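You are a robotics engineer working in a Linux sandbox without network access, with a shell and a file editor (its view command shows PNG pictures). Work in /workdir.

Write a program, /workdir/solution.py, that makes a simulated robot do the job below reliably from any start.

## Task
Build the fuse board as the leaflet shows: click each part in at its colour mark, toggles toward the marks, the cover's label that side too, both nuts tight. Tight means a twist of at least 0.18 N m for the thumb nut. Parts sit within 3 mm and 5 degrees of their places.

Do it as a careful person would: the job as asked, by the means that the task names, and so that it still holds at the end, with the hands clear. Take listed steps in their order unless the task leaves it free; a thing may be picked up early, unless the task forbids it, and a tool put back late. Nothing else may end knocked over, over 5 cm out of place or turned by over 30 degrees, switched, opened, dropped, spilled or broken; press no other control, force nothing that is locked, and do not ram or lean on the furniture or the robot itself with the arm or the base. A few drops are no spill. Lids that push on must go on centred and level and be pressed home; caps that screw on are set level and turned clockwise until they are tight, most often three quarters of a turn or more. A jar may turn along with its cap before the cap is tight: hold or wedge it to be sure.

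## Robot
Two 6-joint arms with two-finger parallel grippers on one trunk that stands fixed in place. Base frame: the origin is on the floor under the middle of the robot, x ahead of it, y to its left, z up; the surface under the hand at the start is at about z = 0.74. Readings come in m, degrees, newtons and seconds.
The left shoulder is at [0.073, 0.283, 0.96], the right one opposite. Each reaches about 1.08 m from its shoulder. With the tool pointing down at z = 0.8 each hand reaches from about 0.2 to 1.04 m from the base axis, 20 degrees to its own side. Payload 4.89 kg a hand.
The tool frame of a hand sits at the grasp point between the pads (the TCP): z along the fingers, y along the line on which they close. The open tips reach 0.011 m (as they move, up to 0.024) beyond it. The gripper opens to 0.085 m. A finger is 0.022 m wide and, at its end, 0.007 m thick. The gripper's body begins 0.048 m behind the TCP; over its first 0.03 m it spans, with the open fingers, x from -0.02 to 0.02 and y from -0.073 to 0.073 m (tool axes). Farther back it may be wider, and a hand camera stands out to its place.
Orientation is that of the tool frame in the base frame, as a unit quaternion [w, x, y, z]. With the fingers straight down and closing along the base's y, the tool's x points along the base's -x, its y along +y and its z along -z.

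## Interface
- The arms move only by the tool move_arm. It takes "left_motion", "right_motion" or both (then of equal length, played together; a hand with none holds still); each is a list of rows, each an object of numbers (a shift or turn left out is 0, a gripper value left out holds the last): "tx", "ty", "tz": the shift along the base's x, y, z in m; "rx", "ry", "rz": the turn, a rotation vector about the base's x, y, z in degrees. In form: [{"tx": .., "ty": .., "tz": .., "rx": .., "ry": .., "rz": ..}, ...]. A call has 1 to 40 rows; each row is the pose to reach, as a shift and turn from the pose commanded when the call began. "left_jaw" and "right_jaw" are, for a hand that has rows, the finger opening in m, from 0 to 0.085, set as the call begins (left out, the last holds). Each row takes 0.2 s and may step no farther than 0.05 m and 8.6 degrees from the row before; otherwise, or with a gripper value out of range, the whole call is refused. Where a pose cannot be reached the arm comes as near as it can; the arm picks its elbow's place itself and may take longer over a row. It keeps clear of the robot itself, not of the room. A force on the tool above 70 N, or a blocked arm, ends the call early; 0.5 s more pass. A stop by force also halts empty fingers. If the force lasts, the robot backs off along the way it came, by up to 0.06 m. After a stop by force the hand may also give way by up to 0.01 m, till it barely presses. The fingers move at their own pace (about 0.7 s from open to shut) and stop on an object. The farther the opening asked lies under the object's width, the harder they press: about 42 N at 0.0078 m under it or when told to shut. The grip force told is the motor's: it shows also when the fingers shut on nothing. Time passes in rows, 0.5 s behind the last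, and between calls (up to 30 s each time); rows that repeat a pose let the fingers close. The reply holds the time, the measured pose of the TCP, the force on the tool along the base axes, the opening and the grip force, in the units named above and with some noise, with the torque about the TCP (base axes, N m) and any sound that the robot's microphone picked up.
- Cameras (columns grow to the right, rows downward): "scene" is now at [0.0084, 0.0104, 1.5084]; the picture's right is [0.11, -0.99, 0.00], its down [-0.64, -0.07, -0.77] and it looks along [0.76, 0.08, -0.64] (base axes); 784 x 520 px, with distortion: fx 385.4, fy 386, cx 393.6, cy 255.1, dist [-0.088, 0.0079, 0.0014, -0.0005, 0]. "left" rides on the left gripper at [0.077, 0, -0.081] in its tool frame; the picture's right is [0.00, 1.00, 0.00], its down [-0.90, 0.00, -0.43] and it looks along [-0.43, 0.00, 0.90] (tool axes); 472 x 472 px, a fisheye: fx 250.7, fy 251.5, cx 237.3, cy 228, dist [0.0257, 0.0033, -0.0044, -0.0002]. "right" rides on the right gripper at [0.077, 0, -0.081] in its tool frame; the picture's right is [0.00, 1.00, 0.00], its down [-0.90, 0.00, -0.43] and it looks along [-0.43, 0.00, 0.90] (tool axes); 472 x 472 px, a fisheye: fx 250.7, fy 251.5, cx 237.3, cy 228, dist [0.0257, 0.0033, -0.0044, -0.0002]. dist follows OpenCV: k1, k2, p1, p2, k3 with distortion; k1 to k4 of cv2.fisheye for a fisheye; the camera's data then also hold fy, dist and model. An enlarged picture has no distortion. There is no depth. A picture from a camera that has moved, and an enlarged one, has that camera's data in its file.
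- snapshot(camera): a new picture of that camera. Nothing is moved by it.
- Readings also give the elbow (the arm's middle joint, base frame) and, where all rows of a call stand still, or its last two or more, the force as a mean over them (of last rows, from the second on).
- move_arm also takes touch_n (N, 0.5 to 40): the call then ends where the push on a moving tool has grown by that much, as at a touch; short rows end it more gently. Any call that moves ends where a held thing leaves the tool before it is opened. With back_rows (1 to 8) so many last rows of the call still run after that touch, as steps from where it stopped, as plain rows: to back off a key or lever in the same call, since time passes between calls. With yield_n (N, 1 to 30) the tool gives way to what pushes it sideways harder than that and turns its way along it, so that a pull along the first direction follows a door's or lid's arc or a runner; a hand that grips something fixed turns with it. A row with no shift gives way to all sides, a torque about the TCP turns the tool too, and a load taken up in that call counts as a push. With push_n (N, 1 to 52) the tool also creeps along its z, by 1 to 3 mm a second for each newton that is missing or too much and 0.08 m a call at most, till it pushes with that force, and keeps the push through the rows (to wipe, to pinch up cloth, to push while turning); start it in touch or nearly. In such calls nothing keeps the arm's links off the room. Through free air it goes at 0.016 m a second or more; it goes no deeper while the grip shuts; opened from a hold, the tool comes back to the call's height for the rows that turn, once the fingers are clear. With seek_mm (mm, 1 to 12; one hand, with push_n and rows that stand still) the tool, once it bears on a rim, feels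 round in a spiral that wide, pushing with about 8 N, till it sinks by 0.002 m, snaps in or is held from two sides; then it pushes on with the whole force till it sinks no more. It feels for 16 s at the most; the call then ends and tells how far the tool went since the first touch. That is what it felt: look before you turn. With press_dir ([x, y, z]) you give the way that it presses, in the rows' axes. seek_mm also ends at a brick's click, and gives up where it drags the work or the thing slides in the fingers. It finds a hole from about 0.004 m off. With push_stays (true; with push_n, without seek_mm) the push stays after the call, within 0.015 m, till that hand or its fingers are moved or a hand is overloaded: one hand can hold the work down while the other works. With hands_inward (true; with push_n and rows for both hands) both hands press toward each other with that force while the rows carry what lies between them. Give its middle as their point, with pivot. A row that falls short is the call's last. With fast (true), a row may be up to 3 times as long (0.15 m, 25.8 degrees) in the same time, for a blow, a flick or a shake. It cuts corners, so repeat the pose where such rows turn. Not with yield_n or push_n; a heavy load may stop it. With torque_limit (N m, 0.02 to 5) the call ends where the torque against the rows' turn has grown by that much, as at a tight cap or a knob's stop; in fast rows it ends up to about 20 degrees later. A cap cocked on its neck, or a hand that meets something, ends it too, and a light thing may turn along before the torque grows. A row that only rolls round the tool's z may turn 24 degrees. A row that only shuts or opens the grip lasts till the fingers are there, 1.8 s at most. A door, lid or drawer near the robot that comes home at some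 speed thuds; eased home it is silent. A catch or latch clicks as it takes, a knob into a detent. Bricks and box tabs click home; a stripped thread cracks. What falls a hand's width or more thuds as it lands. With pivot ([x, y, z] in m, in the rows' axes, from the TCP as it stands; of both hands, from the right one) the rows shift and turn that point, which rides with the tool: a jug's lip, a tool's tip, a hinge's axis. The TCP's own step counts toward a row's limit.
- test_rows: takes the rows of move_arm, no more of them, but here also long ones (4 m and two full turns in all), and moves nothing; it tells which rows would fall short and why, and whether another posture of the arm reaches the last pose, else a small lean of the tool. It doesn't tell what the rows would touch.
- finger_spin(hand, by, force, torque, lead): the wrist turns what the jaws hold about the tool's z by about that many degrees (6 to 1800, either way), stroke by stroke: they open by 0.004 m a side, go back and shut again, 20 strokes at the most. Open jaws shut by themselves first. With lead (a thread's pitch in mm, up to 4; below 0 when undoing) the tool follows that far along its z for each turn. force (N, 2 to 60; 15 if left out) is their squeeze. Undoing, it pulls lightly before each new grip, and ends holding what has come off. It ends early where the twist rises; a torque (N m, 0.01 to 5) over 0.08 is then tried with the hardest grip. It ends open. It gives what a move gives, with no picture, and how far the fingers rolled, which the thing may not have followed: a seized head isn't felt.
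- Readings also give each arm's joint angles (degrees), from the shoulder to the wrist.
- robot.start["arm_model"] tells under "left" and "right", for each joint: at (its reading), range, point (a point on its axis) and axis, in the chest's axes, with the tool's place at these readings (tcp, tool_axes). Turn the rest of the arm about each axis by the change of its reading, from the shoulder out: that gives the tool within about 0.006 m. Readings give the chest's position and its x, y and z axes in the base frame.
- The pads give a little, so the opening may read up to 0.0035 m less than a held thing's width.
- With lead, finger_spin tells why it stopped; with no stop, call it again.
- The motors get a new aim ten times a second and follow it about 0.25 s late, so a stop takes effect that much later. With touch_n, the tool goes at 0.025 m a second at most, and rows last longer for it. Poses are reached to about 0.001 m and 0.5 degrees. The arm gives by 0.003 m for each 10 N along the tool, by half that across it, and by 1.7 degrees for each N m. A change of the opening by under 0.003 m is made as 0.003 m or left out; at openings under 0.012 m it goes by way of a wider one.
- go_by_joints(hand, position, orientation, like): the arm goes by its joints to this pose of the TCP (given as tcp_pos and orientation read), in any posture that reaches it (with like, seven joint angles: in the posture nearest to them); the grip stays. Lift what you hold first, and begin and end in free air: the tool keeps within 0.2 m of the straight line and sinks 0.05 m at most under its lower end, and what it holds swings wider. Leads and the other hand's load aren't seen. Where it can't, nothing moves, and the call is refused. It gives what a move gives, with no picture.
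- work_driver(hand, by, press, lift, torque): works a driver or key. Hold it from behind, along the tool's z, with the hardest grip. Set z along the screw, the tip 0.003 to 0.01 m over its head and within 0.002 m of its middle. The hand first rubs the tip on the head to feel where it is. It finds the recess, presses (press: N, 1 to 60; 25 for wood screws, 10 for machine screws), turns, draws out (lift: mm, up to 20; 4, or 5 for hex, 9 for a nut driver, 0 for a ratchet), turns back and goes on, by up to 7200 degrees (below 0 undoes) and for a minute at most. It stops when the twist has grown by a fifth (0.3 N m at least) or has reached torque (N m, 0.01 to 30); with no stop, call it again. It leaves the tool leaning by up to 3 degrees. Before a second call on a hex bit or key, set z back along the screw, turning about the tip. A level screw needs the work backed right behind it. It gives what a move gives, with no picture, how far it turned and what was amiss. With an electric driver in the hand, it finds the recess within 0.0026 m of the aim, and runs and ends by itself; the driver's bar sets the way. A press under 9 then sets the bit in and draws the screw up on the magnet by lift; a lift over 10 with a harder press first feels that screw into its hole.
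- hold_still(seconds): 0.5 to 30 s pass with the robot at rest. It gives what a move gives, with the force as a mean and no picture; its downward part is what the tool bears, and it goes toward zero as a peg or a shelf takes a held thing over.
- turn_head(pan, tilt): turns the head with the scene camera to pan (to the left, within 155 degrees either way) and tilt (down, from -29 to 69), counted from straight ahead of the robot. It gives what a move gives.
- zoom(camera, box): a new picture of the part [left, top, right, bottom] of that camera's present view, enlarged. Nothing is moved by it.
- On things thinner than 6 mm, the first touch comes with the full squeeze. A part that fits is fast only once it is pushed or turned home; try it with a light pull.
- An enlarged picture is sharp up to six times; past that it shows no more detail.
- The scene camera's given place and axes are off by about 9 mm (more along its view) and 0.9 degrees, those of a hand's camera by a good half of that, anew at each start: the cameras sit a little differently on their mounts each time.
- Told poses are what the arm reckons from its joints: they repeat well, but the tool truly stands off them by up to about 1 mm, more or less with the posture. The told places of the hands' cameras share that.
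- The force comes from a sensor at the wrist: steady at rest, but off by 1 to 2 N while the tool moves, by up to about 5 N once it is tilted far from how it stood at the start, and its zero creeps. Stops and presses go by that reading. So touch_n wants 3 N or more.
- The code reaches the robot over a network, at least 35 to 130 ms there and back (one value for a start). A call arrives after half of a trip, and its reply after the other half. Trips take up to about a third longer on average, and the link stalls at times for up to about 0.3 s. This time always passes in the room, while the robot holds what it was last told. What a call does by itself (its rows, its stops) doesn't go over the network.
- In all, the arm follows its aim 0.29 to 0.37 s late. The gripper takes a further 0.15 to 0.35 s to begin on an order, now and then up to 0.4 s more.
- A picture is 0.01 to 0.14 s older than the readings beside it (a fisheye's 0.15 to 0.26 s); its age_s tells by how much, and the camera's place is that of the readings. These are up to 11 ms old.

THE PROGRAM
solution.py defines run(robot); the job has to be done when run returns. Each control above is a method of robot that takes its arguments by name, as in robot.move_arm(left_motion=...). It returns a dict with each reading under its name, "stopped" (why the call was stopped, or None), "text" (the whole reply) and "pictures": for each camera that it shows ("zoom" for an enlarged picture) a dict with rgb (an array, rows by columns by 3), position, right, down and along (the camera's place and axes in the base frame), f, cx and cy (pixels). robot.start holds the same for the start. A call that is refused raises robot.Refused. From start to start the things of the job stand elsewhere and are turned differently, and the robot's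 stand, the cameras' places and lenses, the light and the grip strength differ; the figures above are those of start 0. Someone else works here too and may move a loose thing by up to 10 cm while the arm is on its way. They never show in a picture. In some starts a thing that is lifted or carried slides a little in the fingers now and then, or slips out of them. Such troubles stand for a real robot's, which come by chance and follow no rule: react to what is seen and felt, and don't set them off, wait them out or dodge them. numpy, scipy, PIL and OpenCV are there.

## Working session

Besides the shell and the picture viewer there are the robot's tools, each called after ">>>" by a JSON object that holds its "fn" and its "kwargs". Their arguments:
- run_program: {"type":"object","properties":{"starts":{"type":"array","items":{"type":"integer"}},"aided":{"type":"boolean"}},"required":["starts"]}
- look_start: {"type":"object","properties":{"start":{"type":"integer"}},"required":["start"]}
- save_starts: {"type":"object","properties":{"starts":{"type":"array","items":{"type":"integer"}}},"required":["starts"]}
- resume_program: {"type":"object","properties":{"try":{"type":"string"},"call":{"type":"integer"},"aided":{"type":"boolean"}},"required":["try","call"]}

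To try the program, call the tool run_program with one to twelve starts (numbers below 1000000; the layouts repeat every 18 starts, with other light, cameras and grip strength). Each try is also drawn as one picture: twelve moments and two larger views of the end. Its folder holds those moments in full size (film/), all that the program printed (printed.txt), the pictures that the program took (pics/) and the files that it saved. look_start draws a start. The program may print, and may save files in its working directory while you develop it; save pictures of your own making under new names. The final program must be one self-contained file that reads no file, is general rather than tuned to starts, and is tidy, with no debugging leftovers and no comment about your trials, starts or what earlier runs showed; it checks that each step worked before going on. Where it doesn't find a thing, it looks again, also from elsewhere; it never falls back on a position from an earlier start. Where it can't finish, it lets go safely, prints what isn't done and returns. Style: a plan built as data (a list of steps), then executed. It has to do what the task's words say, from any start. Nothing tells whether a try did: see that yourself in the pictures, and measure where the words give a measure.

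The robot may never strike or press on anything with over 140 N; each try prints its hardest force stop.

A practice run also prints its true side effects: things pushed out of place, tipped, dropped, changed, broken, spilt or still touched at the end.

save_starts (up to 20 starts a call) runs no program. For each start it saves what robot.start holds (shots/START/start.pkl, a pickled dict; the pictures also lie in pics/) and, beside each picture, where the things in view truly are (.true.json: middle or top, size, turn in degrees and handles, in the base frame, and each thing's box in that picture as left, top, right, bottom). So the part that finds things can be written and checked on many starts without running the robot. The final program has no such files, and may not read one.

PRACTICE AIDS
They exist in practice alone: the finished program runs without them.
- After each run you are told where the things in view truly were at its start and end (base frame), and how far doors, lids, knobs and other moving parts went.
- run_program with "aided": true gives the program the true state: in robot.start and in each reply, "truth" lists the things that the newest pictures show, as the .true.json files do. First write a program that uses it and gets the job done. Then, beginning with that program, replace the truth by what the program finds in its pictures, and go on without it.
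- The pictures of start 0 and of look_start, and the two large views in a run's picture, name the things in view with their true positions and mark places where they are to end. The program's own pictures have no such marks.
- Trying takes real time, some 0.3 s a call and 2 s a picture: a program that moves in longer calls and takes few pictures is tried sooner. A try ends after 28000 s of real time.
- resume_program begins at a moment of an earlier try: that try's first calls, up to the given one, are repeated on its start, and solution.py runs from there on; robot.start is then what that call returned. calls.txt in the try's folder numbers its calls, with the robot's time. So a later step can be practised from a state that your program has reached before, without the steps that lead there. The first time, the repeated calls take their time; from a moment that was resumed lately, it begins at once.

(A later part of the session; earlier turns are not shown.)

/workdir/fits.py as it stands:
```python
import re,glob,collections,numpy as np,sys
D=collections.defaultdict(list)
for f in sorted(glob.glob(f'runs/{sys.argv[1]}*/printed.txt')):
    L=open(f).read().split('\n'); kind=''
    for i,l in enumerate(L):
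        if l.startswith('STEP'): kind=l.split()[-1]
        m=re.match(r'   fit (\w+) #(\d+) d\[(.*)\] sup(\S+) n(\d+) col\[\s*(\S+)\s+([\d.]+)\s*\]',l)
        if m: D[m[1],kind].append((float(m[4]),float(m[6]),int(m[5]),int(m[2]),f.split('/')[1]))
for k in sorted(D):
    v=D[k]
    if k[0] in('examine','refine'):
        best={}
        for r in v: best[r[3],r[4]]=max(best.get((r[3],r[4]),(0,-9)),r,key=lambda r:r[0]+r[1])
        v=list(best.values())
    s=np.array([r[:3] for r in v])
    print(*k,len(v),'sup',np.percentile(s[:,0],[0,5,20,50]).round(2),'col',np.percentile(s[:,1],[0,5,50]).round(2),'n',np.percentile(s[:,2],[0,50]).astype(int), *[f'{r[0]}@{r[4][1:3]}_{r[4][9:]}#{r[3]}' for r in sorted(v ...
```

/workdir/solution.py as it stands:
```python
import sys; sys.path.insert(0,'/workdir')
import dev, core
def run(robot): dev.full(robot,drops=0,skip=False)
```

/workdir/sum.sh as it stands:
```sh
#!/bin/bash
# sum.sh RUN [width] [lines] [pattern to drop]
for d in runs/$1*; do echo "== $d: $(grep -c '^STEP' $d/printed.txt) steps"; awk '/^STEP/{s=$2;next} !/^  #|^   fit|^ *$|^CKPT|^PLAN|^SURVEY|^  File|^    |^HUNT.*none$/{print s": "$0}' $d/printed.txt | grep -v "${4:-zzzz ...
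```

>>> {"fn": "run_program", "kwargs": {"starts": [40,47,48,51,55,57], "aided": true}}

```text
start 40: the program ran to its end; ended at 1547 s after 724 calls; force stops 0; side effects: none; picture: runs/016_start40/film.png
truly, at the start (base frame, m): fuse board cover middle [0.871, 0.383, 0.769], turned -82.0 degrees; main switch middle [0.978, -0.009, 0.758], turned -10.0 degrees; trip switch middle [0.93, -0.46, 0.758], turned 48.0 degrees; yellow breaker middle [0.702, -0.457, 0.749], turned -138.0 degrees; black breaker middle [1.001, -0.262, 0.749], turned 115.0 degrees; black breaker middle [0.609, -0.321, 0.749], turned 121.0 degrees; yellow breaker middle [0.822, -0.226, 0.749], turned -85.0 degrees; green breaker middle [0.967, -0.146, 0.749], turned 155.0 degrees; green breaker middle [0.633, -0.198, 0.749], turned -124.0 degrees; end stop middle [0.732, -0.268, 0.745], turned 13.0 degrees; thumb nut middle [0.718, 0.252, 0.748], turned 15.0 degrees; end stop middle [0.837, -0.408, 0.745], turned 82.0 degrees; thumb nut middle [0.65, 0.202, 0.748], turned 92.0 degrees; neutral bar middle [0.676, 0.134, 0.747], turned 111.0 degrees; neutral bar middle [0.642, -0.013, 0.747], turned -29.0 degrees; earth bar middle [0.689, 0.321, 0.747], turned -150.0 degrees
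truly, at the end (base frame, m): fuse board cover middle [0.819, 0.049, 0.784], turned -90.0 degrees; main switch middle [0.819, 0.122, 0.784], turned -90.0 degrees; trip switch middle [0.819, 0.086, 0.784], turned -89.0 degrees; yellow breaker middle [0.82, 0.005, 0.784], turned -90.0 degrees; black breaker middle [0.82, 0.023, 0.784], turned -90.0 degrees; black breaker middle [0.819, 0.041, 0.784], turned -90.0 degrees; yellow breaker middle [0.818, 0.059, 0.784], turned -90.0 degrees; green breaker middle [0.82, -0.013, 0.784], turned -90.0 degrees; green breaker middle [0.82, -0.031, 0.784], turned -90.0 degrees; end stop middle [0.818, 0.145, 0.765], turned 90.0 degrees; thumb nut middle [0.818, 0.177, 0.806], turned -155.0 degrees; end stop middle [0.82, -0.046, 0.765], turned -89.0 degrees; thumb nut middle [0.82, -0.077, 0.806], turned -24.0 degrees; neutral bar middle [0.881, 0.126, 0.758], turned 90.0 degrees; neutral bar middle [0.882, 0.05, 0.758], turned 90.0 degrees; earth bar middle [0.882, -0.026, 0.758], turned 90.0 degrees

start 47: the program ran to its end; ended at 1531 s after 805 calls; force stops 0; side effects: none; picture: runs/016_start47/film.png
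truly, at the start (base frame, m): fuse board cover middle [0.69, 0.219, 0.769], turned -92.0 degrees; main switch middle [0.784, -0.118, 0.758], turned -71.0 degrees; trip switch middle [0.474, -0.444, 0.758], turned 152.0 degrees; yellow breaker middle [0.788, -0.384, 0.749], turned 174.0 degrees; black breaker middle [0.785, -0.514, 0.749], turned -131.0 degrees; black breaker middle [0.781, -0.244, 0.749], turned 125.0 degrees; yellow breaker middle [0.664, -0.328, 0.749], turned 89.0 degrees; green breaker middle [0.449, -0.566, 0.749], turned -8.0 degrees; green breaker middle [0.599, -0.592, 0.749], turned 157.0 degrees; end stop middle [0.488, -0.297, 0.745], turned -39.0 degrees; thumb nut middle [0.521, 0.167, 0.748], turned -168.0 degrees; end stop middle [0.585, -0.447, 0.745], turned 162.0 degrees; thumb nut middle [0.449, 0.171, 0.748], turned -24.0 degrees; neutral bar middle [0.473, -0.19, 0.747], turned 132.0 degrees; neutral bar middle [0.451, -0.075, 0.747], turned 159.0 degrees; earth bar middle [0.473, 0.007, 0.747], turned -110.0 degrees
truly, at the end (base frame, m): fuse board cover middle [0.613, -0.099, 0.784], turned -90.0 degrees; main switch middle [0.613, -0.027, 0.784], turned -90.0 degrees; trip switch middle [0.613, -0.063, 0.784], turned -91.0 degrees; yellow breaker middle [0.613, -0.145, 0.784], turned -90.0 degrees; black breaker middle [0.613, -0.109, 0.784], turned -90.0 degrees; black breaker middle [0.613, -0.127, 0.784], turned -90.0 degrees; yellow breaker middle [0.613, -0.091, 0.784], turned -90.0 degrees; green breaker middle [0.612, -0.181, 0.784], turned -90.0 degrees; green breaker middle [0.612, -0.163, 0.784], turned -90.0 degrees; end stop middle [0.612, -0.195, 0.765], turned -90.0 degrees; thumb nut middle [0.614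, 0.027, 0.806], turned 1.0 degrees; end stop middle [0.613, -0.004, 0.765], turned -91.0 degrees; thumb nut middle [0.612, -0.227, 0.806], turned -170.0 degrees; neutral bar middle [0.676, -0.1, 0.758], turned 90.0 degrees; neutral bar middle [0.676, -0.024, 0.758], turned 89.0 degrees; earth bar middle [0.675, -0.176, 0.758], turned 89.0 degrees

start 48: the program ran to its end; ended at 1874 s after 991 calls; force stops 0; side effects: none; picture: runs/016_start48/film.png
truly, at the start (base frame, m): fuse board cover middle [0.777, 0.282, 0.769], turned -93.0 degrees; main switch middle [0.922, -0.406, 0.758], turned 100.0 degrees; trip switch middle [0.839, -0.475, 0.758], turned 28.0 degrees; yellow breaker middle [0.796, -0.336, 0.749], turned -51.0 degrees; black breaker middle [0.698, -0.379, 0.749], turned 177.0 degrees; black breaker middle [0.656, -0.017, 0.749], turned 118.0 degrees; yellow breaker middle [0.729, -0.556, 0.749], turned -89.0 degrees; green breaker middle [1.006, -0.498, 0.749], turned -106.0 degrees; green breaker middle [0.637, -0.423, 0.749], turned -134.0 degrees; end stop middle [0.918, -0.267, 0.745], turned -162.0 degrees; thumb nut middle [0.655, 0.07, 0.748], turned -149.0 degrees; end stop middle [0.686, -0.21, 0.745], turned -26.0 degrees; thumb nut middle [0.627, 0.132, 0.748], turned 146.0 degrees; neutral bar middle [0.632, 0.295, 0.747], turned -31.0 degrees; neutral bar middle [0.994, -0.328, 0.747], turned 16.0 degrees; earth bar middle [0.949, 0.059, 0.747], turned -75.0 degrees
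truly, at the end (base frame, m): fuse board cover middle [0.818, -0.048, 0.784], turned -90.0 degrees; main switch middle [0.818, 0.024, 0.784], turned -89.0 degrees; trip switch middle [0.819, -0.011, 0.784], turned -89.0 degrees; yellow breaker middle [0.819, -0.094, 0.784], turned -90.0 degrees; black breaker middle [0.819, -0.076, 0.784], turned -90.0 degrees; black breaker middle [0.819, -0.058, 0.784], turned -90.0 degrees; yellow breaker middle [0.819, -0.04, 0.784], turned -90.0 degrees; green breaker middle [0.819, -0.13, 0.784], turned -90.0 degrees; green breaker middle [0.819, -0.112, 0.784], turned -90.0 degrees; end stop middle [0.818, 0.047, 0.765], turned -89.0 degrees; thumb nut middle [0.819, -0.176, 0.806], turned 104.0 degrees; end stop middle [0.819, -0.144, 0.765], turned -90.0 degrees; thumb nut middle [0.818, 0.078, 0.806], turned 23.0 degrees; neutral bar middle [0.881, 0.028, 0.758], turned 90.0 degrees; neutral bar middle [0.882, -0.048, 0.758], turned 90.0 degrees; earth bar middle [0.882, -0.124, 0.758], turned -90.0 degrees

start 51: the program ran to its end; ended at 1903 s after 1040 calls; force stops 0; side effects: none; picture: runs/016_start51/film.png
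truly, at the start (base frame, m): fuse board cover middle [0.613, 0.27, 0.769], turned -97.0 degrees; main switch middle [0.777, 0.011, 0.758], turned -148.0 degrees; trip switch middle [0.479, -0.581, 0.758], turned 95.0 degrees; yellow breaker middle [0.683, -0.367, 0.749], turned -97.0 degrees; black breaker middle [0.676, -0.5, 0.749], turned 125.0 degrees; black breaker middle [0.539, -0.282, 0.749], turned 85.0 degrees; yellow breaker middle [0.558, -0.38, 0.749], turned 63.0 degrees; green breaker middle [0.768, -0.254, 0.749], turned 21.0 degrees; green breaker middle [0.827, -0.566, 0.749], turned 4.0 degrees; end stop middle [0.45, -0.385, 0.745], turned 163.0 degrees; thumb nut middle [0.429, 0.197, 0.748], turned -148.0 degrees; end stop middle [0.477, -0.083, 0.745], turned -119.0 degrees; thumb nut middle [0.476, -0.007, 0.748], turned -86.0 degrees; neutral bar middle [0.463, 0.305, 0.747], turned 106.0 degrees; neutral bar middle [0.694, -0.449, 0.747], turned 160.0 degrees; earth bar middle [0.445, -0.201, 0.747], turned -121.0 degrees
truly, at the end (base frame, m): fuse board cover middle [0.621, -0.098, 0.784], turned -90.0 degrees; main switch middle [0.622, -0.027, 0.784], turned -90.0 degrees; trip switch middle [0.622, -0.062, 0.784], turned -90.0 degrees; yellow breaker middle [0.622, -0.143, 0.784], turned -90.0 degrees; black breaker middle [0.622, -0.107, 0.784], turned -90.0 degrees; black breaker middle [0.622, -0.125, 0.784], turned -90.0 degrees; yellow breaker middle [0.622, -0.089, 0.784], turned -90.0 degrees; green breaker middle [0.622, -0.179, 0.784], turned -90.0 degrees; green breaker middle [0.622, -0.161, 0.784], turned -90.0 degrees; end stop middle [0.622, -0.003, 0.765], turned -90.0 degrees; thumb nut middle [0.622, 0.029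, 0.806], turned 80.0 degrees; end stop middle [0.622, -0.193, 0.765], turned 90.0 degrees; thumb nut middle [0.622, -0.225, 0.806], turned 161.0 degrees; neutral bar middle [0.685, -0.098, 0.758], turned 90.0 degrees; neutral bar middle [0.685, -0.022, 0.758], turned 90.0 degrees; earth bar middle [0.685, -0.174, 0.758], turned 90.0 degrees

start 55: the program ran to its end; ended at 1667 s after 882 calls; force stops 2, the hardest at 94 N; side effects: none; picture: runs/016_start55/film.png
truly, at the start (base frame, m): fuse board cover middle [0.685, 0.466, 0.769], turned -177.0 degrees; main switch middle [0.824, -0.191, 0.758], turned -21.0 degrees; trip switch middle [0.712, -0.164, 0.758], turned 6.0 degrees; yellow breaker middle [0.525, -0.031, 0.749], turned -154.0 degrees; black breaker middle [0.72, -0.398, 0.749], turned 105.0 degrees; black breaker middle [0.464, -0.314, 0.749], turned 102.0 degrees; yellow breaker middle [0.593, -0.372, 0.749], turned -128.0 degrees; green breaker middle [0.804, 0.084, 0.749], turned -1.0 degrees; green breaker middle [0.61, -0.25, 0.749], turned -87.0 degrees; end stop middle [0.5, -0.255, 0.745], turned 60.0 degrees; thumb nut middle [0.544, 0.301, 0.748], turned -162.0 degrees; end stop middle [0.477, -0.182, 0.745], turned -21.0 degrees; thumb nut middle [0.46, 0.304, 0.748], turned -63.0 degrees; neutral bar middle [0.49, 0.144, 0.747], turned -122.0 degrees; neutral bar middle [0.551, -0.161, 0.747], turned -65.0 degrees; earth bar middle [0.613, -0.163, 0.747], turned -41.0 degrees
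truly, at the end (base frame, m): fuse board cover middle [0.671, 0.052, 0.784], turned -90.0 degrees; main switch middle [0.671, 0.125, 0.784], turned -90.0 degrees; trip switch middle [0.671, 0.088, 0.784], turned -90.0 degrees; yellow breaker middle [0.671, 0.007, 0.784], turned -90.0 degrees; black breaker middle [0.671, 0.043, 0.784], turned -90.0 degrees; black breaker middle [0.671, 0.025, 0.784], turned -90.0 degrees; yellow breaker middle [0.671, 0.061, 0.784], turned -90.0 degrees; green breaker middle [0.671, -0.029, 0.784], turned -90.0 degrees; green breaker middle [0.671, -0.011, 0.784], turned -90.0 degrees; end stop middle [0.671, -0.043, 0.765], turned -90.0 degrees; thumb nut middle [0.671, 0.179, 0.806], turned 77.0 degrees; end stop middle [0.671, 0.147, 0.765], turned 90.0 degrees; thumb nut middle [0.671, -0.075, 0.806], turned 148.0 degrees; neutral bar middle [0.734, 0.052, 0.758], turned 90.0 degrees; neutral bar middle [0.734, 0.128, 0.758], turned 90.0 degrees; earth bar middle [0.734, -0.024, 0.758], turned -90.0 degrees

start 57: the program ran to its end; ended at 1589 s after 790 calls; force stops 0; side effects: none; picture: runs/016_start57/film.png
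truly, at the start (base frame, m): fuse board cover middle [0.845, 0.427, 0.769], turned 165.0 degrees; main switch middle [0.93, 0.058, 0.758], turned 52.0 degrees; trip switch middle [0.693, -0.262, 0.758], turned 178.0 degrees; yellow breaker middle [0.794, -0.396, 0.749], turned 83.0 degrees; black breaker middle [0.923, -0.035, 0.749], turned -46.0 degrees; black breaker middle [0.747, -0.163, 0.775], turned -4.0 degrees; yellow breaker middle [0.837, -0.17, 0.749], turned -41.0 degrees; green breaker middle [0.599, -0.277, 0.749], turned 114.0 degrees; green breaker middle [0.625, -0.403, 0.749], turned -61.0 degrees; end stop middle [0.91, -0.328, 0.745], turned 73.0 degrees; thumb nut middle [0.636, 0.296, 0.748], turned 10.0 degrees; end stop middle [0.918, -0.213, 0.745], turned -137.0 degrees; thumb nut middle [0.621, 0.207, 0.748], turned -125.0 degrees; neutral bar middle [0.772, 0.262, 0.747], turned 133.0 degrees; neutral bar middle [0.684, -0.166, 0.747], turned 123.0 degrees; earth bar middle [0.568, 0.351, 0.747], turned 55.0 degrees
truly, at the end (base frame, m): fuse board cover middle [0.769, 0.05, 0.784], turned -89.0 degrees; main switch middle [0.768, 0.122, 0.784], turned -89.0 degrees; trip switch middle [0.768, 0.086, 0.784], turned -89.0 degrees; yellow breaker middle [0.769, 0.058, 0.784], turned -89.0 degrees; black breaker middle [0.769, 0.022, 0.784], turned -89.0 degrees; black breaker middle [0.768, 0.04, 0.784], turned -89.0 degrees; yellow breaker middle [0.769, 0.004, 0.784], turned -89.0 degrees; green breaker middle [0.77, -0.032, 0.784], turned -89.0 degrees; green breaker middle [0.77, -0.014, 0.784], turned -89.0 degrees; end stop middle [0.77, -0.046, 0.765], turned 91.0 degrees; thumb nut middle [0.767, 0.176, 0.806], turned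 -136.0 degrees; end stop middle [0.768, 0.145, 0.765], turned -89.0 degrees; thumb nut middle [0.77, -0.078, 0.806], turned 95.0 degrees; neutral bar middle [0.832, 0.05, 0.758], turned 90.0 degrees; neutral bar middle [0.831, 0.126, 0.758], turned 91.0 degrees; earth bar middle [0.832, -0.026, 0.758], turned 91.0 degrees
```

```bash
cd /workdir; cp -r src src_016; ./sum.sh 016 150 30; python3 fits.py 016
```

```text
== runs/016_start40: 16 steps
: sv 79-115
15: ALLDONE
== runs/016_start47: 16 steps
: sv 79-115
13: it does not sit in its place | HUNT #699 cover g0.83 [-1 0 0][0 0 1][-0. -0. 1.] | sv 636-699 askew [cover]
15: ALLDONE
== runs/016_start48: 16 steps
: sv 79-115
7: the right hand did not arrive (out of reach) | HUNT #493 cover g0.79 [1 0 0][0 0 1][0. 0. 1.] | sv 407-628 | the black breaker is not where it was | sv 638-674
15: ALLDONE
== runs/016_start51: 16 steps
: sv 79-115
0: it has slid too far in the fingers | sv 169-205
1: SLIP | sv 259-295
2: SLIP | HUNT #406 earth bar g0.86 [0 0 1][ 0 -1 0][-0. -1. -0.] | sv 355-406 askew [earth bar] | SLIP | sv 437-473 | it has slid too far in the fingers | sv 528-564
15: ALLDONE
== runs/016_start55: 16 steps
: sv 79-115
4: SLIP | sv 283-319
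6: SLIP | sv 398-434 | SLIP | sv 461-497
8: SLIP | sv 579-615
15: ALLDONE
== runs/016_start57: 16 steps
: sv 79-115
12: it has slid too far in the fingers | sv 635-672
15: ALLDONE
examine bar 48 sup [0.55 0.63 0.73 0.89] col [0.65 0.7  0.81] n [122 168]
examine breaker 83 sup [0.46 0.77 0.83 0.87] col [0.63 0.8  0.93] n [ 84 221] 0.46@16_48#631
examine cover 9 sup [0.49 0.5  0.64 0.77] col [0.83 0.84 0.89] n [291 366] 0.49@16_48#917 0.51@16_48#912
examine nut 14 sup [0.86 0.88 0.93 0.96] col [0.69 0.75 0.82] n [72 72]
examine stop 26 sup [0.93 0.95 0.96 0.98] col [0.9  0.92 0.96] n [ 84 118]
examine switch 29 sup [0.77 0.79 0.84 0.87] col [0.7  0.75 0.85] n [149 271]
examine_board bar 22 sup [0.8  0.84 0.9  0.95] col [0.83 0.83 0.89] n [396 614]
examine_board breaker 36 sup [0.63 0.67 0.73 0.78] col [0.76 0.77 0.81] n [581 653]
examine_board cover 8 sup [0.41 0.42 0.44 0.53] col [0.49 0.5  0.6 ] n [785 846] 0.41@16_40#663 0.43@16_48#930 0.46@16_51#982
examine_board nut 12 sup [0.47 0.49 0.53 0.57] col [0.92 0.92 0.94] n [269 602] 0.47@16_48#960 0.5@16_40#691 0.52@16_48#981
examine_board stop 12 sup [0.63 0.64 0.65 0.69] col [0.75 0.76 0.82] n [ 768 1023]
examine_board switch 12 sup [0.73 0.74 0.75 0.78] col [0.79 0.8  0.83] n [553 649]
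find_board_again bar 5 sup [0.88 0.88 0.89 0.9 ] col [0.87 0.87 0.89] n [528 804]
find_board_again breaker 5 sup [0.61 0.62 0.64 0.71] col [0.85 0.85 0.87] n [1301 1479]
find_board_again cover 2 sup [0.36 0.36 0.37 0.38] col [0.48 0.49 0.53] n [1972 2023] 0.36@16_47#629 0.4@16_47#636
find_board_again stop 1 sup [0.66 0.66 0.66 0.66] col [0.83 0.83 0.83] n [1963 1963]
find_board_again switch 1 sup [0.75 0.75 0.75 0.75] col [0.9 0.9 0.9] n [1125 1125]
inspect bar 18 sup [0.87 0.88 0.9  0.94] col [0.75 0.79 0.85] n [122 142]
inspect breaker 36 sup [0.74 0.75 0.77 0.84] col [0.67 0.71 0.77] n [214 234]
inspect cover 7 sup [0.33 0.48 0.82 0.86] col [0.77 0.81 0.94] n [215 253] 0.33@16_47#621
inspect nut 12 sup [0.96 0.97 0.97 0.99] col [0.86 0.86 0.88] n [72 72]
inspect stop 12 sup [0.77 0.81 0.89 0.94] col [0.93 0.93 0.96] n [ 99 111]
inspect switch 12 sup [0.82 0.83 0.84 0.88] col [0.62 0.66 0.82] n [283 290]
refine bar 68 sup [0.69 0.71 0.79 0.9 ] col [0.46 0.54 0.89] n [ 94 154]
refine breaker 112 sup [0.66 0.7  0.73 0.78] col [0.55 0.65 0.77] n [ 84 185]
refine cover 16 sup [0.69 0.69 0.71 0.74] col [0.79 0.8  0.9 ] n [179 250]
refine nut 24 sup [0.81 0.83 0.87 0.9 ] col [0.87 0.87 0.88] n [69 71]
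refine stop 39 sup [0.7  0.73 0.79 0.91] col [0.33 0.39 0.9 ] n [74 98]
refine switch 39 sup [0.64 0.71 0.77 0.8 ] col [0.5  0.52 0.74] n [114 259]
```

View /workdir/runs/016_start55/film.png

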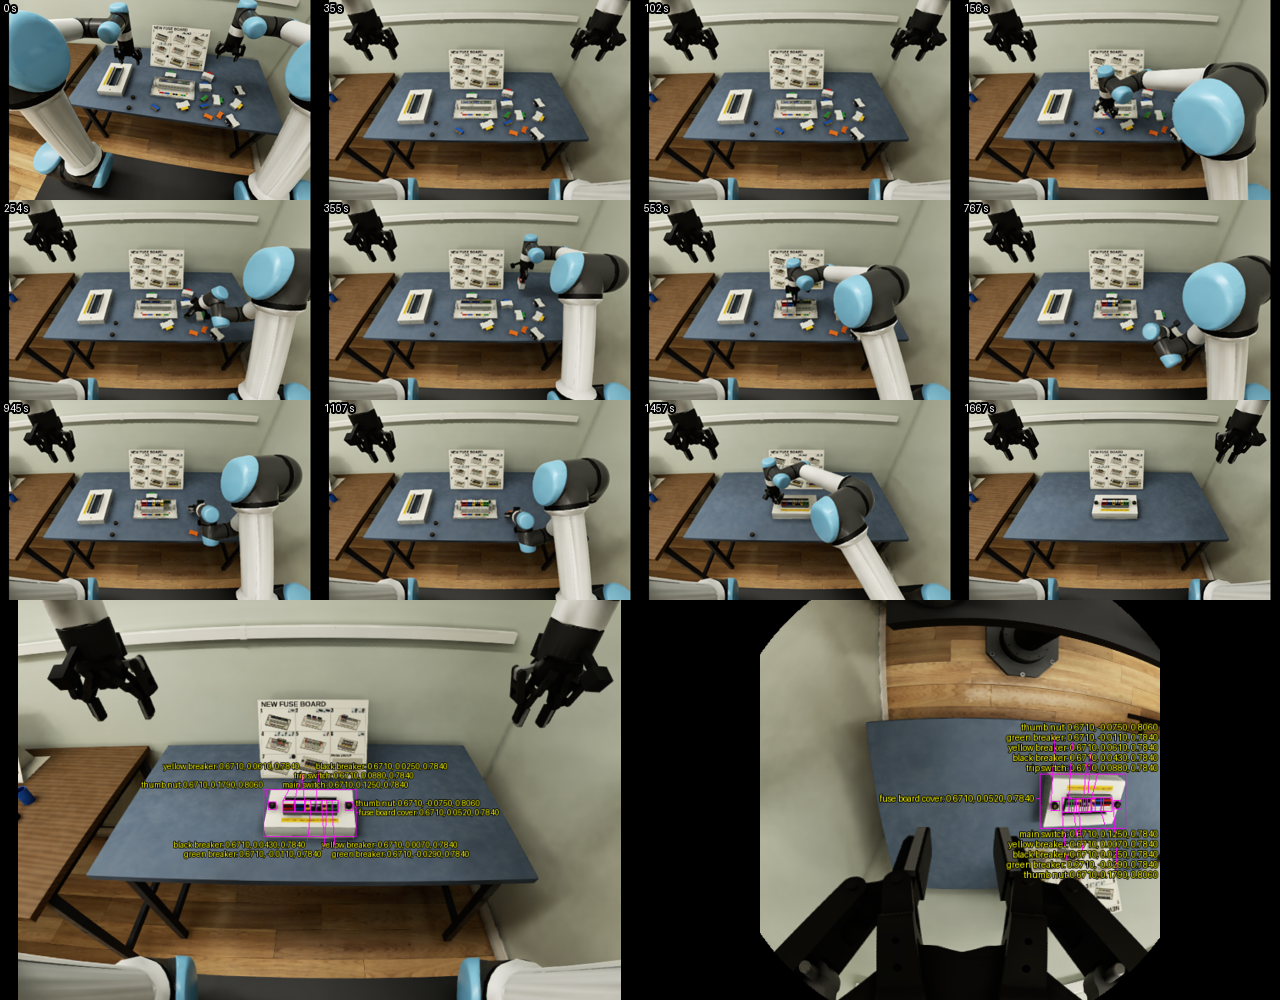

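```bash
cd /workdir && ls && wc -l src/* && cat sum.sh sec.sh build.py
```

```text
__pycache__
build.py
core.py
dbg.py
dev.py
ed.py
fits.py
m1.pkl
m1.py
m2.py
m3.py
m4.py
m5.py
m6.py
m7.py
meas.py
mosaic.py
pics
runs
sec.sh
sheet.py
shots
slips.py
sol_batch.py
solution.py
src
src_013
src_015
src_016
start0
sum.sh
t1.py
t10.py
t11.py
t12.py
t13.py
t14.py
t15.py
t16.py
t17.py
t18.py
t2.py
t3.py
t4.py
t5.py
t6.py
t7.py
t8.py
t9.py
v
xlib.py
   174 src/10_geom.py
   107 src/20_shape.py
   120 src/25_parts.py
   327 src/30_vision.py
    86 src/40_arm.py
   150 src/45_rig.py
   218 src/50_survey.py
   124 src/55_askew.py
   181 src/60_grips.py
   281 src/70_bench.py
   337 src/80_job.py
  2105 total
#!/bin/bash
# sum.sh RUN [width] [lines] [pattern to drop]
for d in runs/$1*; do echo "== $d: $(grep -c '^STEP' $d/printed.txt) steps"; awk '/^STEP/{s=$2;next} !/^  #|^   fit|^ *$|^CKPT|^PLAN|^SURVEY|^  File|^    |^HUNT.*none$/{print s": "$0}' $d/printed.txt | grep -v "${4:-zzzz}" | sed -E "s/^([0-9]+): (neutral bar|earth bar|[a-z]+ breaker|[a-z]+ switch|end stop|cover|thumb nut): /\1: /; s/the (left|right) hand did not arrive \(stopped in row [0-9]+ \((left|right) hand\)://; s/the force on the tool changed.*/TOUCH/; s/the held thing left.*/SLIP/; s/INJECTED drop at/DROP/; s/ at \[[^]]*\] views[0-9] guesses/ g/; s/ [0-9.]+s FOUND [a-z ]+/ /; s/ missing \[\]//; s/ askew \[\]//; s/survey #([0-9]+)-([0-9]+)/sv \1-\2/; s/'//g; s/ +/ /g" | cut -c1-${2:-150} | awk '{k=$1; $1=""; if(k!=p){printf "%s%s",(NR>1?"\n":""),k; p=k} else printf " |"; printf "%s",$0} END{print ""}' | head -${3:-24}; done
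#!/bin/bash
# sec.sh run step [n] : the log of a step, compact
awk -v a="STEP $2 " 'index($0,a)==1{p=1;print;next} /^STEP/{p=0} p' runs/$1/printed.txt | sed -E "s/ r[0-9]+ move_arm//; s/\{\} //; s/ +/ /g; s/\[ /[/g; s/ \]/]/g; s/, 'press_dir': \[0, 0, -1\]//; s/\{'stops so far.*//; s/stopped in row ([0-9]+) \((left|right) hand\): the force on the tool changed.*/TOUCH@\1/; s/ M\[[^]]*\]//; s/'//g" | cut -c1-170 | ${3:-cat}
import glob,sys
src=''.join(open(f).read() for f in sorted(glob.glob('/workdir/src/[0-9]*.py')))
open('/workdir/core.py','w').write(src)
if len(sys.argv)>1:
    open('/workdir/solution.py','w').write(src+''.join('\n\n'+open(f).read() for f in sys.argv[1:] if f!='-'))
```

```bash
cd /workdir && cat src/80_job.py
```

```text
# ---------------------------------------------------------------- the job

TOUCH = 5                   # N: a hand that feels this much on its way down has met something
HARDEST_PUSH = 52           # N
NUT_TORQUE = 0.28           # N m: well over the 0.18 that counts as tight
NUT_PITCH = 1.0             # mm
NUT_ON_STUD = 0.0095        # a nut that is no higher than this over its seat has the stud in it
IN_SEAT = np.array([0.002, 0.002, 0.002, 0.02, 0.02, 0.02])
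SQUEEZES = (0, 0.0012, 0.0025, 0.004)
ATTEMPTS = 10

# A part in the hand: its pose in the tool's frame, and the opening of the jaws on it.
Load = namedtuple("Load", "hand kind T opening")


def in_place(kind, T, place):
    return any(np.less(apart(T @ alike, place), (0.003, 16 if kind is NUT else 5)).all() for alike in kind.alike)


class Job:
    def __init__(self, robot, plan):
        self.rig = Rig(robot)
        self.bench = Bench(self.rig, [step.kind for step in plan])
        self.load = self.carry = None

    def prepare(self):
        for pan, tilt in ((0, 45), (8, 40), (-8, 50), (0, 36)):
            try:
                return self.bench.learn(pan, tilt)
            except Setback as setback:
                print(f"looking round: {setback}")
        raise GiveUp("the bench could not be made out")

    def perform(self, step):
        """Fit one part. After a setback, look at the bench afresh and begin again."""
        self.bench.mishaps, self.bench.doubtful, self.rig.signs = [], [], ""
        for attempt in range(ATTEMPTS):
            self.carry = None
            try:
                if attempt:
                    self.recover(step)
                    if self.fitted_after_all(step):
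                        return
                for _ in range(6):
                    self.take(step)
                    if self.carry.final:
                        return step.fasten(self, step, inv(self.bench.board["scene"]) @ self.carry.target)
                    self.set_down(self.carry.target)
            except Setback as setback:
                print(f"{step.kind.name}: {setback}")
                if self.carry:
                    self.bench.mishaps.append(self.carry)
                    self.bench.doubtful += [] if self.load else [apply(self.carry.source, step.kind.shape.middle)]
        raise GiveUp(f"the {step.kind.name} could not be fitted")

    def recover(self, step):
        self.empty_hands(step)
        self.bench.find_board_again()
        self.bench.survey()

    def empty_hands(self, step):
        if self.load and self.lost_load():
            self.release()
        if self.load:
            self.put_away(step)
        for hand in HANDS:
            self.bench.rise(hand)

    def fitted_after_all(self, step):
        """Whether a part that was taken for loose lies in its seat, after the sign that it is fast."""
        bench = self.bench
        for thing in bench.loose:
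            if thing.kind is step.kind and step.sign in self.rig.signs:
                if in_place(step.kind, thing.T, bench.board["scene"] @ step.seat):
                    bench.loose.remove(thing)
                    bench.note_fitted(step.kind, step.seat)
                    return True
        return False

    def finish(self, step):
        """Leave the hands empty and clear of everything."""
        for _ in range(3):
            try:
                if self.bench.table:
                    self.empty_hands(step)
                for hand in HANDS:
                    self.bench.park(hand)
                return
            except Setback as setback:
                print(f"clearing the hands: {setback}")

    # ------------------------------------------------------------ taking and carrying

    def choose(self, step):
        """A loose part for the step, and the next carry for it. What lies askew comes first, then what is upright."""
        things = [thing for thing in self.bench.loose if thing.kind is step.kind]
        things.sort(key=lambda thing: (not thing.askew, -round(thing.T[2, 2])))
        for thing, squeeze in itertools.product(things, SQUEEZES):
            carry = Planner(self.bench, step, thing, squeeze=squeeze).next_carry(thing)
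            if carry:
                return thing, carry
        raise Setback("none in sight that can be gripped")

    def take(self, step):
        """Pick up a part for the step, as the next carry says."""
        rig, bench = self.rig, self.bench
        for _ in range(4):
            thing, carry = self.choose(step)
            self.carry, hand, expected = carry, carry.hand, thing.T
            bench.travel(hand, bench.approach(hand, carry.source @ carry.grip), **{hand + "_jaw": float(carry.opening)})
            bench.examine(hand, thing)
            distance, angle = min((apart(expected, thing.T @ alike) for alike in step.kind.alike), key=lambda d: d[1])
            if distance < 0.004 and (angle < 4 or step.kind is NUT):
                break
        else:
            raise Setback("it looks different each time")
        source = min((thing.T @ alike for alike in step.kind.alike), key=lambda T: apart(T, carry.source)[1])
        tool = source @ carry.grip
        rig.move(hand, [bench.approach(hand, tool), shift(*0.03 * way_out(tool)) @ tool], within=0.001, touch_n=TOUCH)
        if rig.follow(hand, [tool], touch_n=TOUCH):
            rig.follow(hand, [shift(*MM * way_out(tool)) @ rig.tool(hand)])
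        if apart(rig.tool(hand), tool)[0] > 0.005:
            raise Setback("the fingers do not get down to it")
        rig.set_jaws(hand, carry.width - 0.012)
        if not -0.0045 < rig.opening(hand) - carry.width < 0.002:
            rig.set_jaws(hand, carry.opening)
            raise Setback("the fingers did not close on it")
        bench.loose.remove(thing)
        offset = (inv(rig.tool(hand)) @ tool)[:3, 3] * (1, 0, 1)
        self.load = Load(hand, step.kind, shift(*offset) @ inv(carry.grip), rig.opening(hand))
        if thing.askew and rig.follow(hand, [raised(rig.tool(hand), 0.03)], step=0.004, touch_n=TOUCH + 1):
            self.release()
            raise Setback("it does not come free")
        bench.rise(hand, self.load_boxes())

    def load_boxes(self):
        return self.load.kind.shape.solid.at(self.load.T)

    def lost_load(self):
        return self.rig.opening(self.load.hand) < self.load.opening - 0.005

    def look_at_load(self):
        """Measure how the part lies in the fingers; it may have slid."""
        rig, (hand, kind, held, _) = self.rig, self.load
        view = rig.look(hand, kind.shape.hull.grown(0.015).at(rig.tool(hand) @ held).corners(), 0.0004)
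        view, tool = view.behind(self.bench.blinds(camera=hand)), view.told @ inv(rig.perch[hand])
        found = None if self.lost_load() else find_in_fingers(kind.shape, tool, held, view)
        if found is None:
            raise Setback("it is not in the fingers as it was")
        self.load = self.load._replace(T=found)

    def tool_for(self, target):
        return target @ inv(self.load.T)

    def hover(self, target):
        """Carry the part over a pose."""
        bench, hand = self.bench, self.load.hand
        bench.travel(hand, bench.over(hand, self.tool_for(target), self.load_boxes()), self.load_boxes())
        self.look_at_load()

    def check_room(self, target):
        """Make sure that the hand, as it now holds the part, can come down to the target and open there."""
        bench, hand, tool = self.bench, self.load.hand, self.tool_for(target)
        fingers = Boxes.join(gripper_boxes(min(self.load.opening + room, WIDEST)).at(tool) for room in (0, JAW_ROOM))
        free = fingers.grown(-MM).clears(bench.blinds(camera=hand), CRUISE * Z)
        if not free or fingers.lowest() < bench.board[hand][2, 3] or self.rig.arms[hand].joints(tool) is None:
            raise Setback("it has slid too far in the fingers")

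    def lower(self, target):
        """Take the part straight down to a pose, from over it."""
        hand, tool = self.load.hand, self.tool_for(target)
        self.rig.move(hand, [self.bench.over(hand, tool, self.load_boxes()), tool], touch_n=TOUCH, rest=2)

    def release(self):
        hand = self.load.hand
        self.rig.set_jaws(hand, self.load.opening + JAW_ROOM)
        self.load = None
        self.bench.rise(hand)

    def set_down(self, target):
        rig, bench, hand = self.rig, self.bench, self.load.hand
        target = raised(target, bench.board[hand][2, 3] - bench.table.z)
        self.hover(target)
        self.check_room(target)
        self.lower(raised(target, 0.004))
        rig.follow(hand, [raised(self.tool_for(target), -0.002)], step=0.001, touch_n=3)
        bench.loose.append(Thing(self.load.kind, target))
        self.release()

    def put_away(self, step):
        """Set the part down on a free spot of the table: squarely, or else just as it hangs in the fingers."""
        rig, bench, (hand, kind, held, opening) = self.rig, self.bench, self.load
        bench.rise(hand, self.load_boxes())
        planner = Planner(bench, step, grips=[Grip(inv(held), opening, np.zeros((1, 3)), kind.shape.middle[None], 0)])
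        cost, turned, stop = min(((*(v[0] for v in stop.costs(hand, 0)), stop) for stop in planner.stops),
                                 key=lambda option: option[0], default=(np.inf, 0, None))
        try:
            if np.isfinite(cost):
                return self.set_down(stop.T @ kind.alike[turned])
        except Setback:
            if self.lost_load():
                return self.release()
            bench.rise(hand, self.load_boxes())
        tool = rig.tool(hand)
        for spot in bench.free_spots(kind.shape.radius + 0.03, bench.obstacles()):
            there = shift(*(spot - apply(tool @ held, kind.shape.middle))[:2]) @ tool
            if bench.can_be_at(hand, there):
                bench.travel(hand, there, self.load_boxes())
                break
        rig.follow(hand, [raised(rig.tool(hand), bench.table.z - rig.tool(hand)[2, 3])], step=0.004, touch_n=TOUCH)
        self.release()

    # ------------------------------------------------------------ fitting; `seat` is a pose in the board's frame

    def bring(self, step, seat, gap):
        """Bring the part to a gap over its seat, coming down a little aside of its neighbour."""
        bench, hand = self.bench, self.load.hand
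        beside = shift(step.aside, 0, gap) @ seat
        for _ in range(3):
            self.hover(bench.board[hand] @ beside)
            if bench.examine_board(hand, self.load_boxes()) < 0.004:
                break
        self.check_room(bench.board[hand] @ seat)
        self.lower(bench.board[hand] @ beside)
        self.look_at_load()
        self.check_room(bench.board[hand] @ seat)
        self.rig.move(hand, [self.tool_for(bench.board[hand] @ raised(seat, gap))], within=0.0008, rest=2)

    def height_over(self, seat):
        hand = self.load.hand
        return (inv(self.bench.board[hand] @ seat) @ self.rig.tool(hand) @ self.load.T)[2, 3]

    def click_in(self, step, seat):
        rig, hand = self.rig, self.load.hand
        for _ in range(2):
            self.bring(step, seat, 0.008)
            rig.signs = ""
            for _ in range(16):
                stopped = rig.follow(hand, [raised(rig.tool(hand), -0.004)], step=0.0011)
                if stopped or step.sign in rig.signs or rig.force(hand)[2] > HARDEST_PUSH or self.height_over(seat) < -0.006:
                    break
            rig.press(hand, 2)
            if step.sign in rig.signs:
                self.release()
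                return self.inspect(hand, step, seat)
            self.bench.rise(hand, self.load_boxes())
        raise Setback("it does not click")

    def lay_on(self, step, seat):
        rig, hand = self.rig, self.load.hand
        self.bring(step, seat, 0.028)
        rig.follow(hand, [raised(rig.tool(hand), -0.031)], step=0.002, touch_n=TOUCH)
        if self.height_over(seat) > 0.002:
            rig.press(hand, 8, seek_mm=3)
        rig.press(hand, 10)
        rig.press(hand, 2)
        if self.height_over(seat) > 0.003:
            raise Setback("it does not go down")
        self.release()
        self.inspect(hand, step, seat)

    def screw_on(self, step, seat):
        rig, hand = self.rig, self.load.hand
        self.bring(step, seat, 0.017)
        rig.follow(hand, [raised(rig.tool(hand), -0.014)], step=0.001, touch_n=TOUCH - 1)
        if self.height_over(seat) > NUT_ON_STUD:
            rig.press(hand, 6, seek_mm=3)
        if self.height_over(seat) > NUT_ON_STUD:
            raise Setback("it does not go onto its stud")
        to_go = 360 * self.height_over(seat) / MM / NUT_PITCH
        self.square_up(seat)
        for _ in range(6):
            rig.signs = ""
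            to_go -= rig.call("finger_spin", hand=hand, by=1800, torque=NUT_TORQUE, lead=NUT_PITCH)["fingers rolled"]
            self.load = None
            if step.sign in rig.signs and to_go < 900:
                break
        self.bench.rise(hand)
        if step.sign not in rig.signs:
            raise Setback("it does not get tight")
        self.inspect(hand, step, seat)

    def square_up(self, seat):
        """Bring the tool onto the axis of the nut that it holds on a stud."""
        rig, hand = self.rig, self.load.hand
        nut = pose((rig.tool(hand) @ self.load.T)[:3, 3], (self.bench.board[hand] @ seat)[:3, :3])
        tool = nut @ pose(self.carry.grip[:3, 3] * Z, self.carry.grip[:3, :3])
        if np.greater(apart(tool, rig.tool(hand)), (0.0015, 2)).any():
            rig.set_jaws(hand, self.load.opening + JAW_ROOM)
            self.load = None
            rig.move(hand, [tool], within=0.0008, step=0.002, rest=2)

    def inspect(self, hand, step, seat):
        """Check that the part sits in its place, as far as it can be seen, and note it as fitted."""
        bench, shape = self.bench, step.kind.shape
        T = bench.board[hand] @ seat
        view = self.rig.look(hand, shape.hull.grown(0.008).at(T).corners(), 0.0004).behind(bench.board_boxes(hand))
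        found = fit(shape, T, [view], (3, 1.8, 1.2, 0.8), IN_SEAT)
        if found.count >= 30 and (found.support < 0.4 or not in_place(step.kind, found.T, T)):
            raise Setback("it does not sit in its place")
        bench.note_fitted(step.kind, seat)


# ---------------------------------------------------------------- the plan, in the leaflet's order

# A part of some kind is fastened at a seat in the board's frame, until the robot reports the `sign`. There the
# tool leans by `steepest` degrees at the most, and the part comes down so far `aside` along the rail.
Step = namedtuple("Step", "kind fasten sign seat steepest aside")


def at(x, y, z):
    return shift(x * MM, y * MM, z * MM)


BARS = {BLUE: NEUTRAL_BAR, GREEN: EARTH_BAR}
BREAKERS = {RED: MAIN_SWITCH, BLUE: TRIP_SWITCH, YELLOW: YELLOW_BREAKER, BLACK: BLACK_BREAKER, GREEN: GREEN_BREAKER}
PLAN = (
    [Step(BARS[colour], Job.click_in, "snap", at(x, POCKET_Y, FLOOR), 25, 0) for x, colour in POCKET_MARKS]
    + [Step(BREAKERS[colour], Job.click_in, "snap", at(x, 0, RAIL_TOP - NOTCH), 25, 0.002) for x, _, colour in RAIL_MARKS]
    + [Step(END_STOP, Job.click_in, "snap", at(x, 0, RAIL_TOP - NOTCH), 25, 0.0015 * np.sign(x)) for x in STOP_MARKS]
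    + [Step(COVER, Job.lay_on, "", at(0, 0, COVER_SEAT), 20, 0)]
    + [Step(NUT, Job.screw_on, "torque asked for", at(x, 0, COVER_SEAT + COVER_TOP), 0, 0) for x in (-STUD_X, STUD_X)]
)


def run(robot):
    job, steps = Job(robot, PLAN), list(PLAN)
    try:
        job.prepare()
        while steps:
            job.perform(steps[0])
            print(f"fitted: {steps.pop(0).kind.name}")
    except Exception as trouble:
        print(f"stopped: {trouble!r}\nnot done: {', '.join(step.kind.name for step in steps)}")
    job.finish((steps or PLAN)[0])
```

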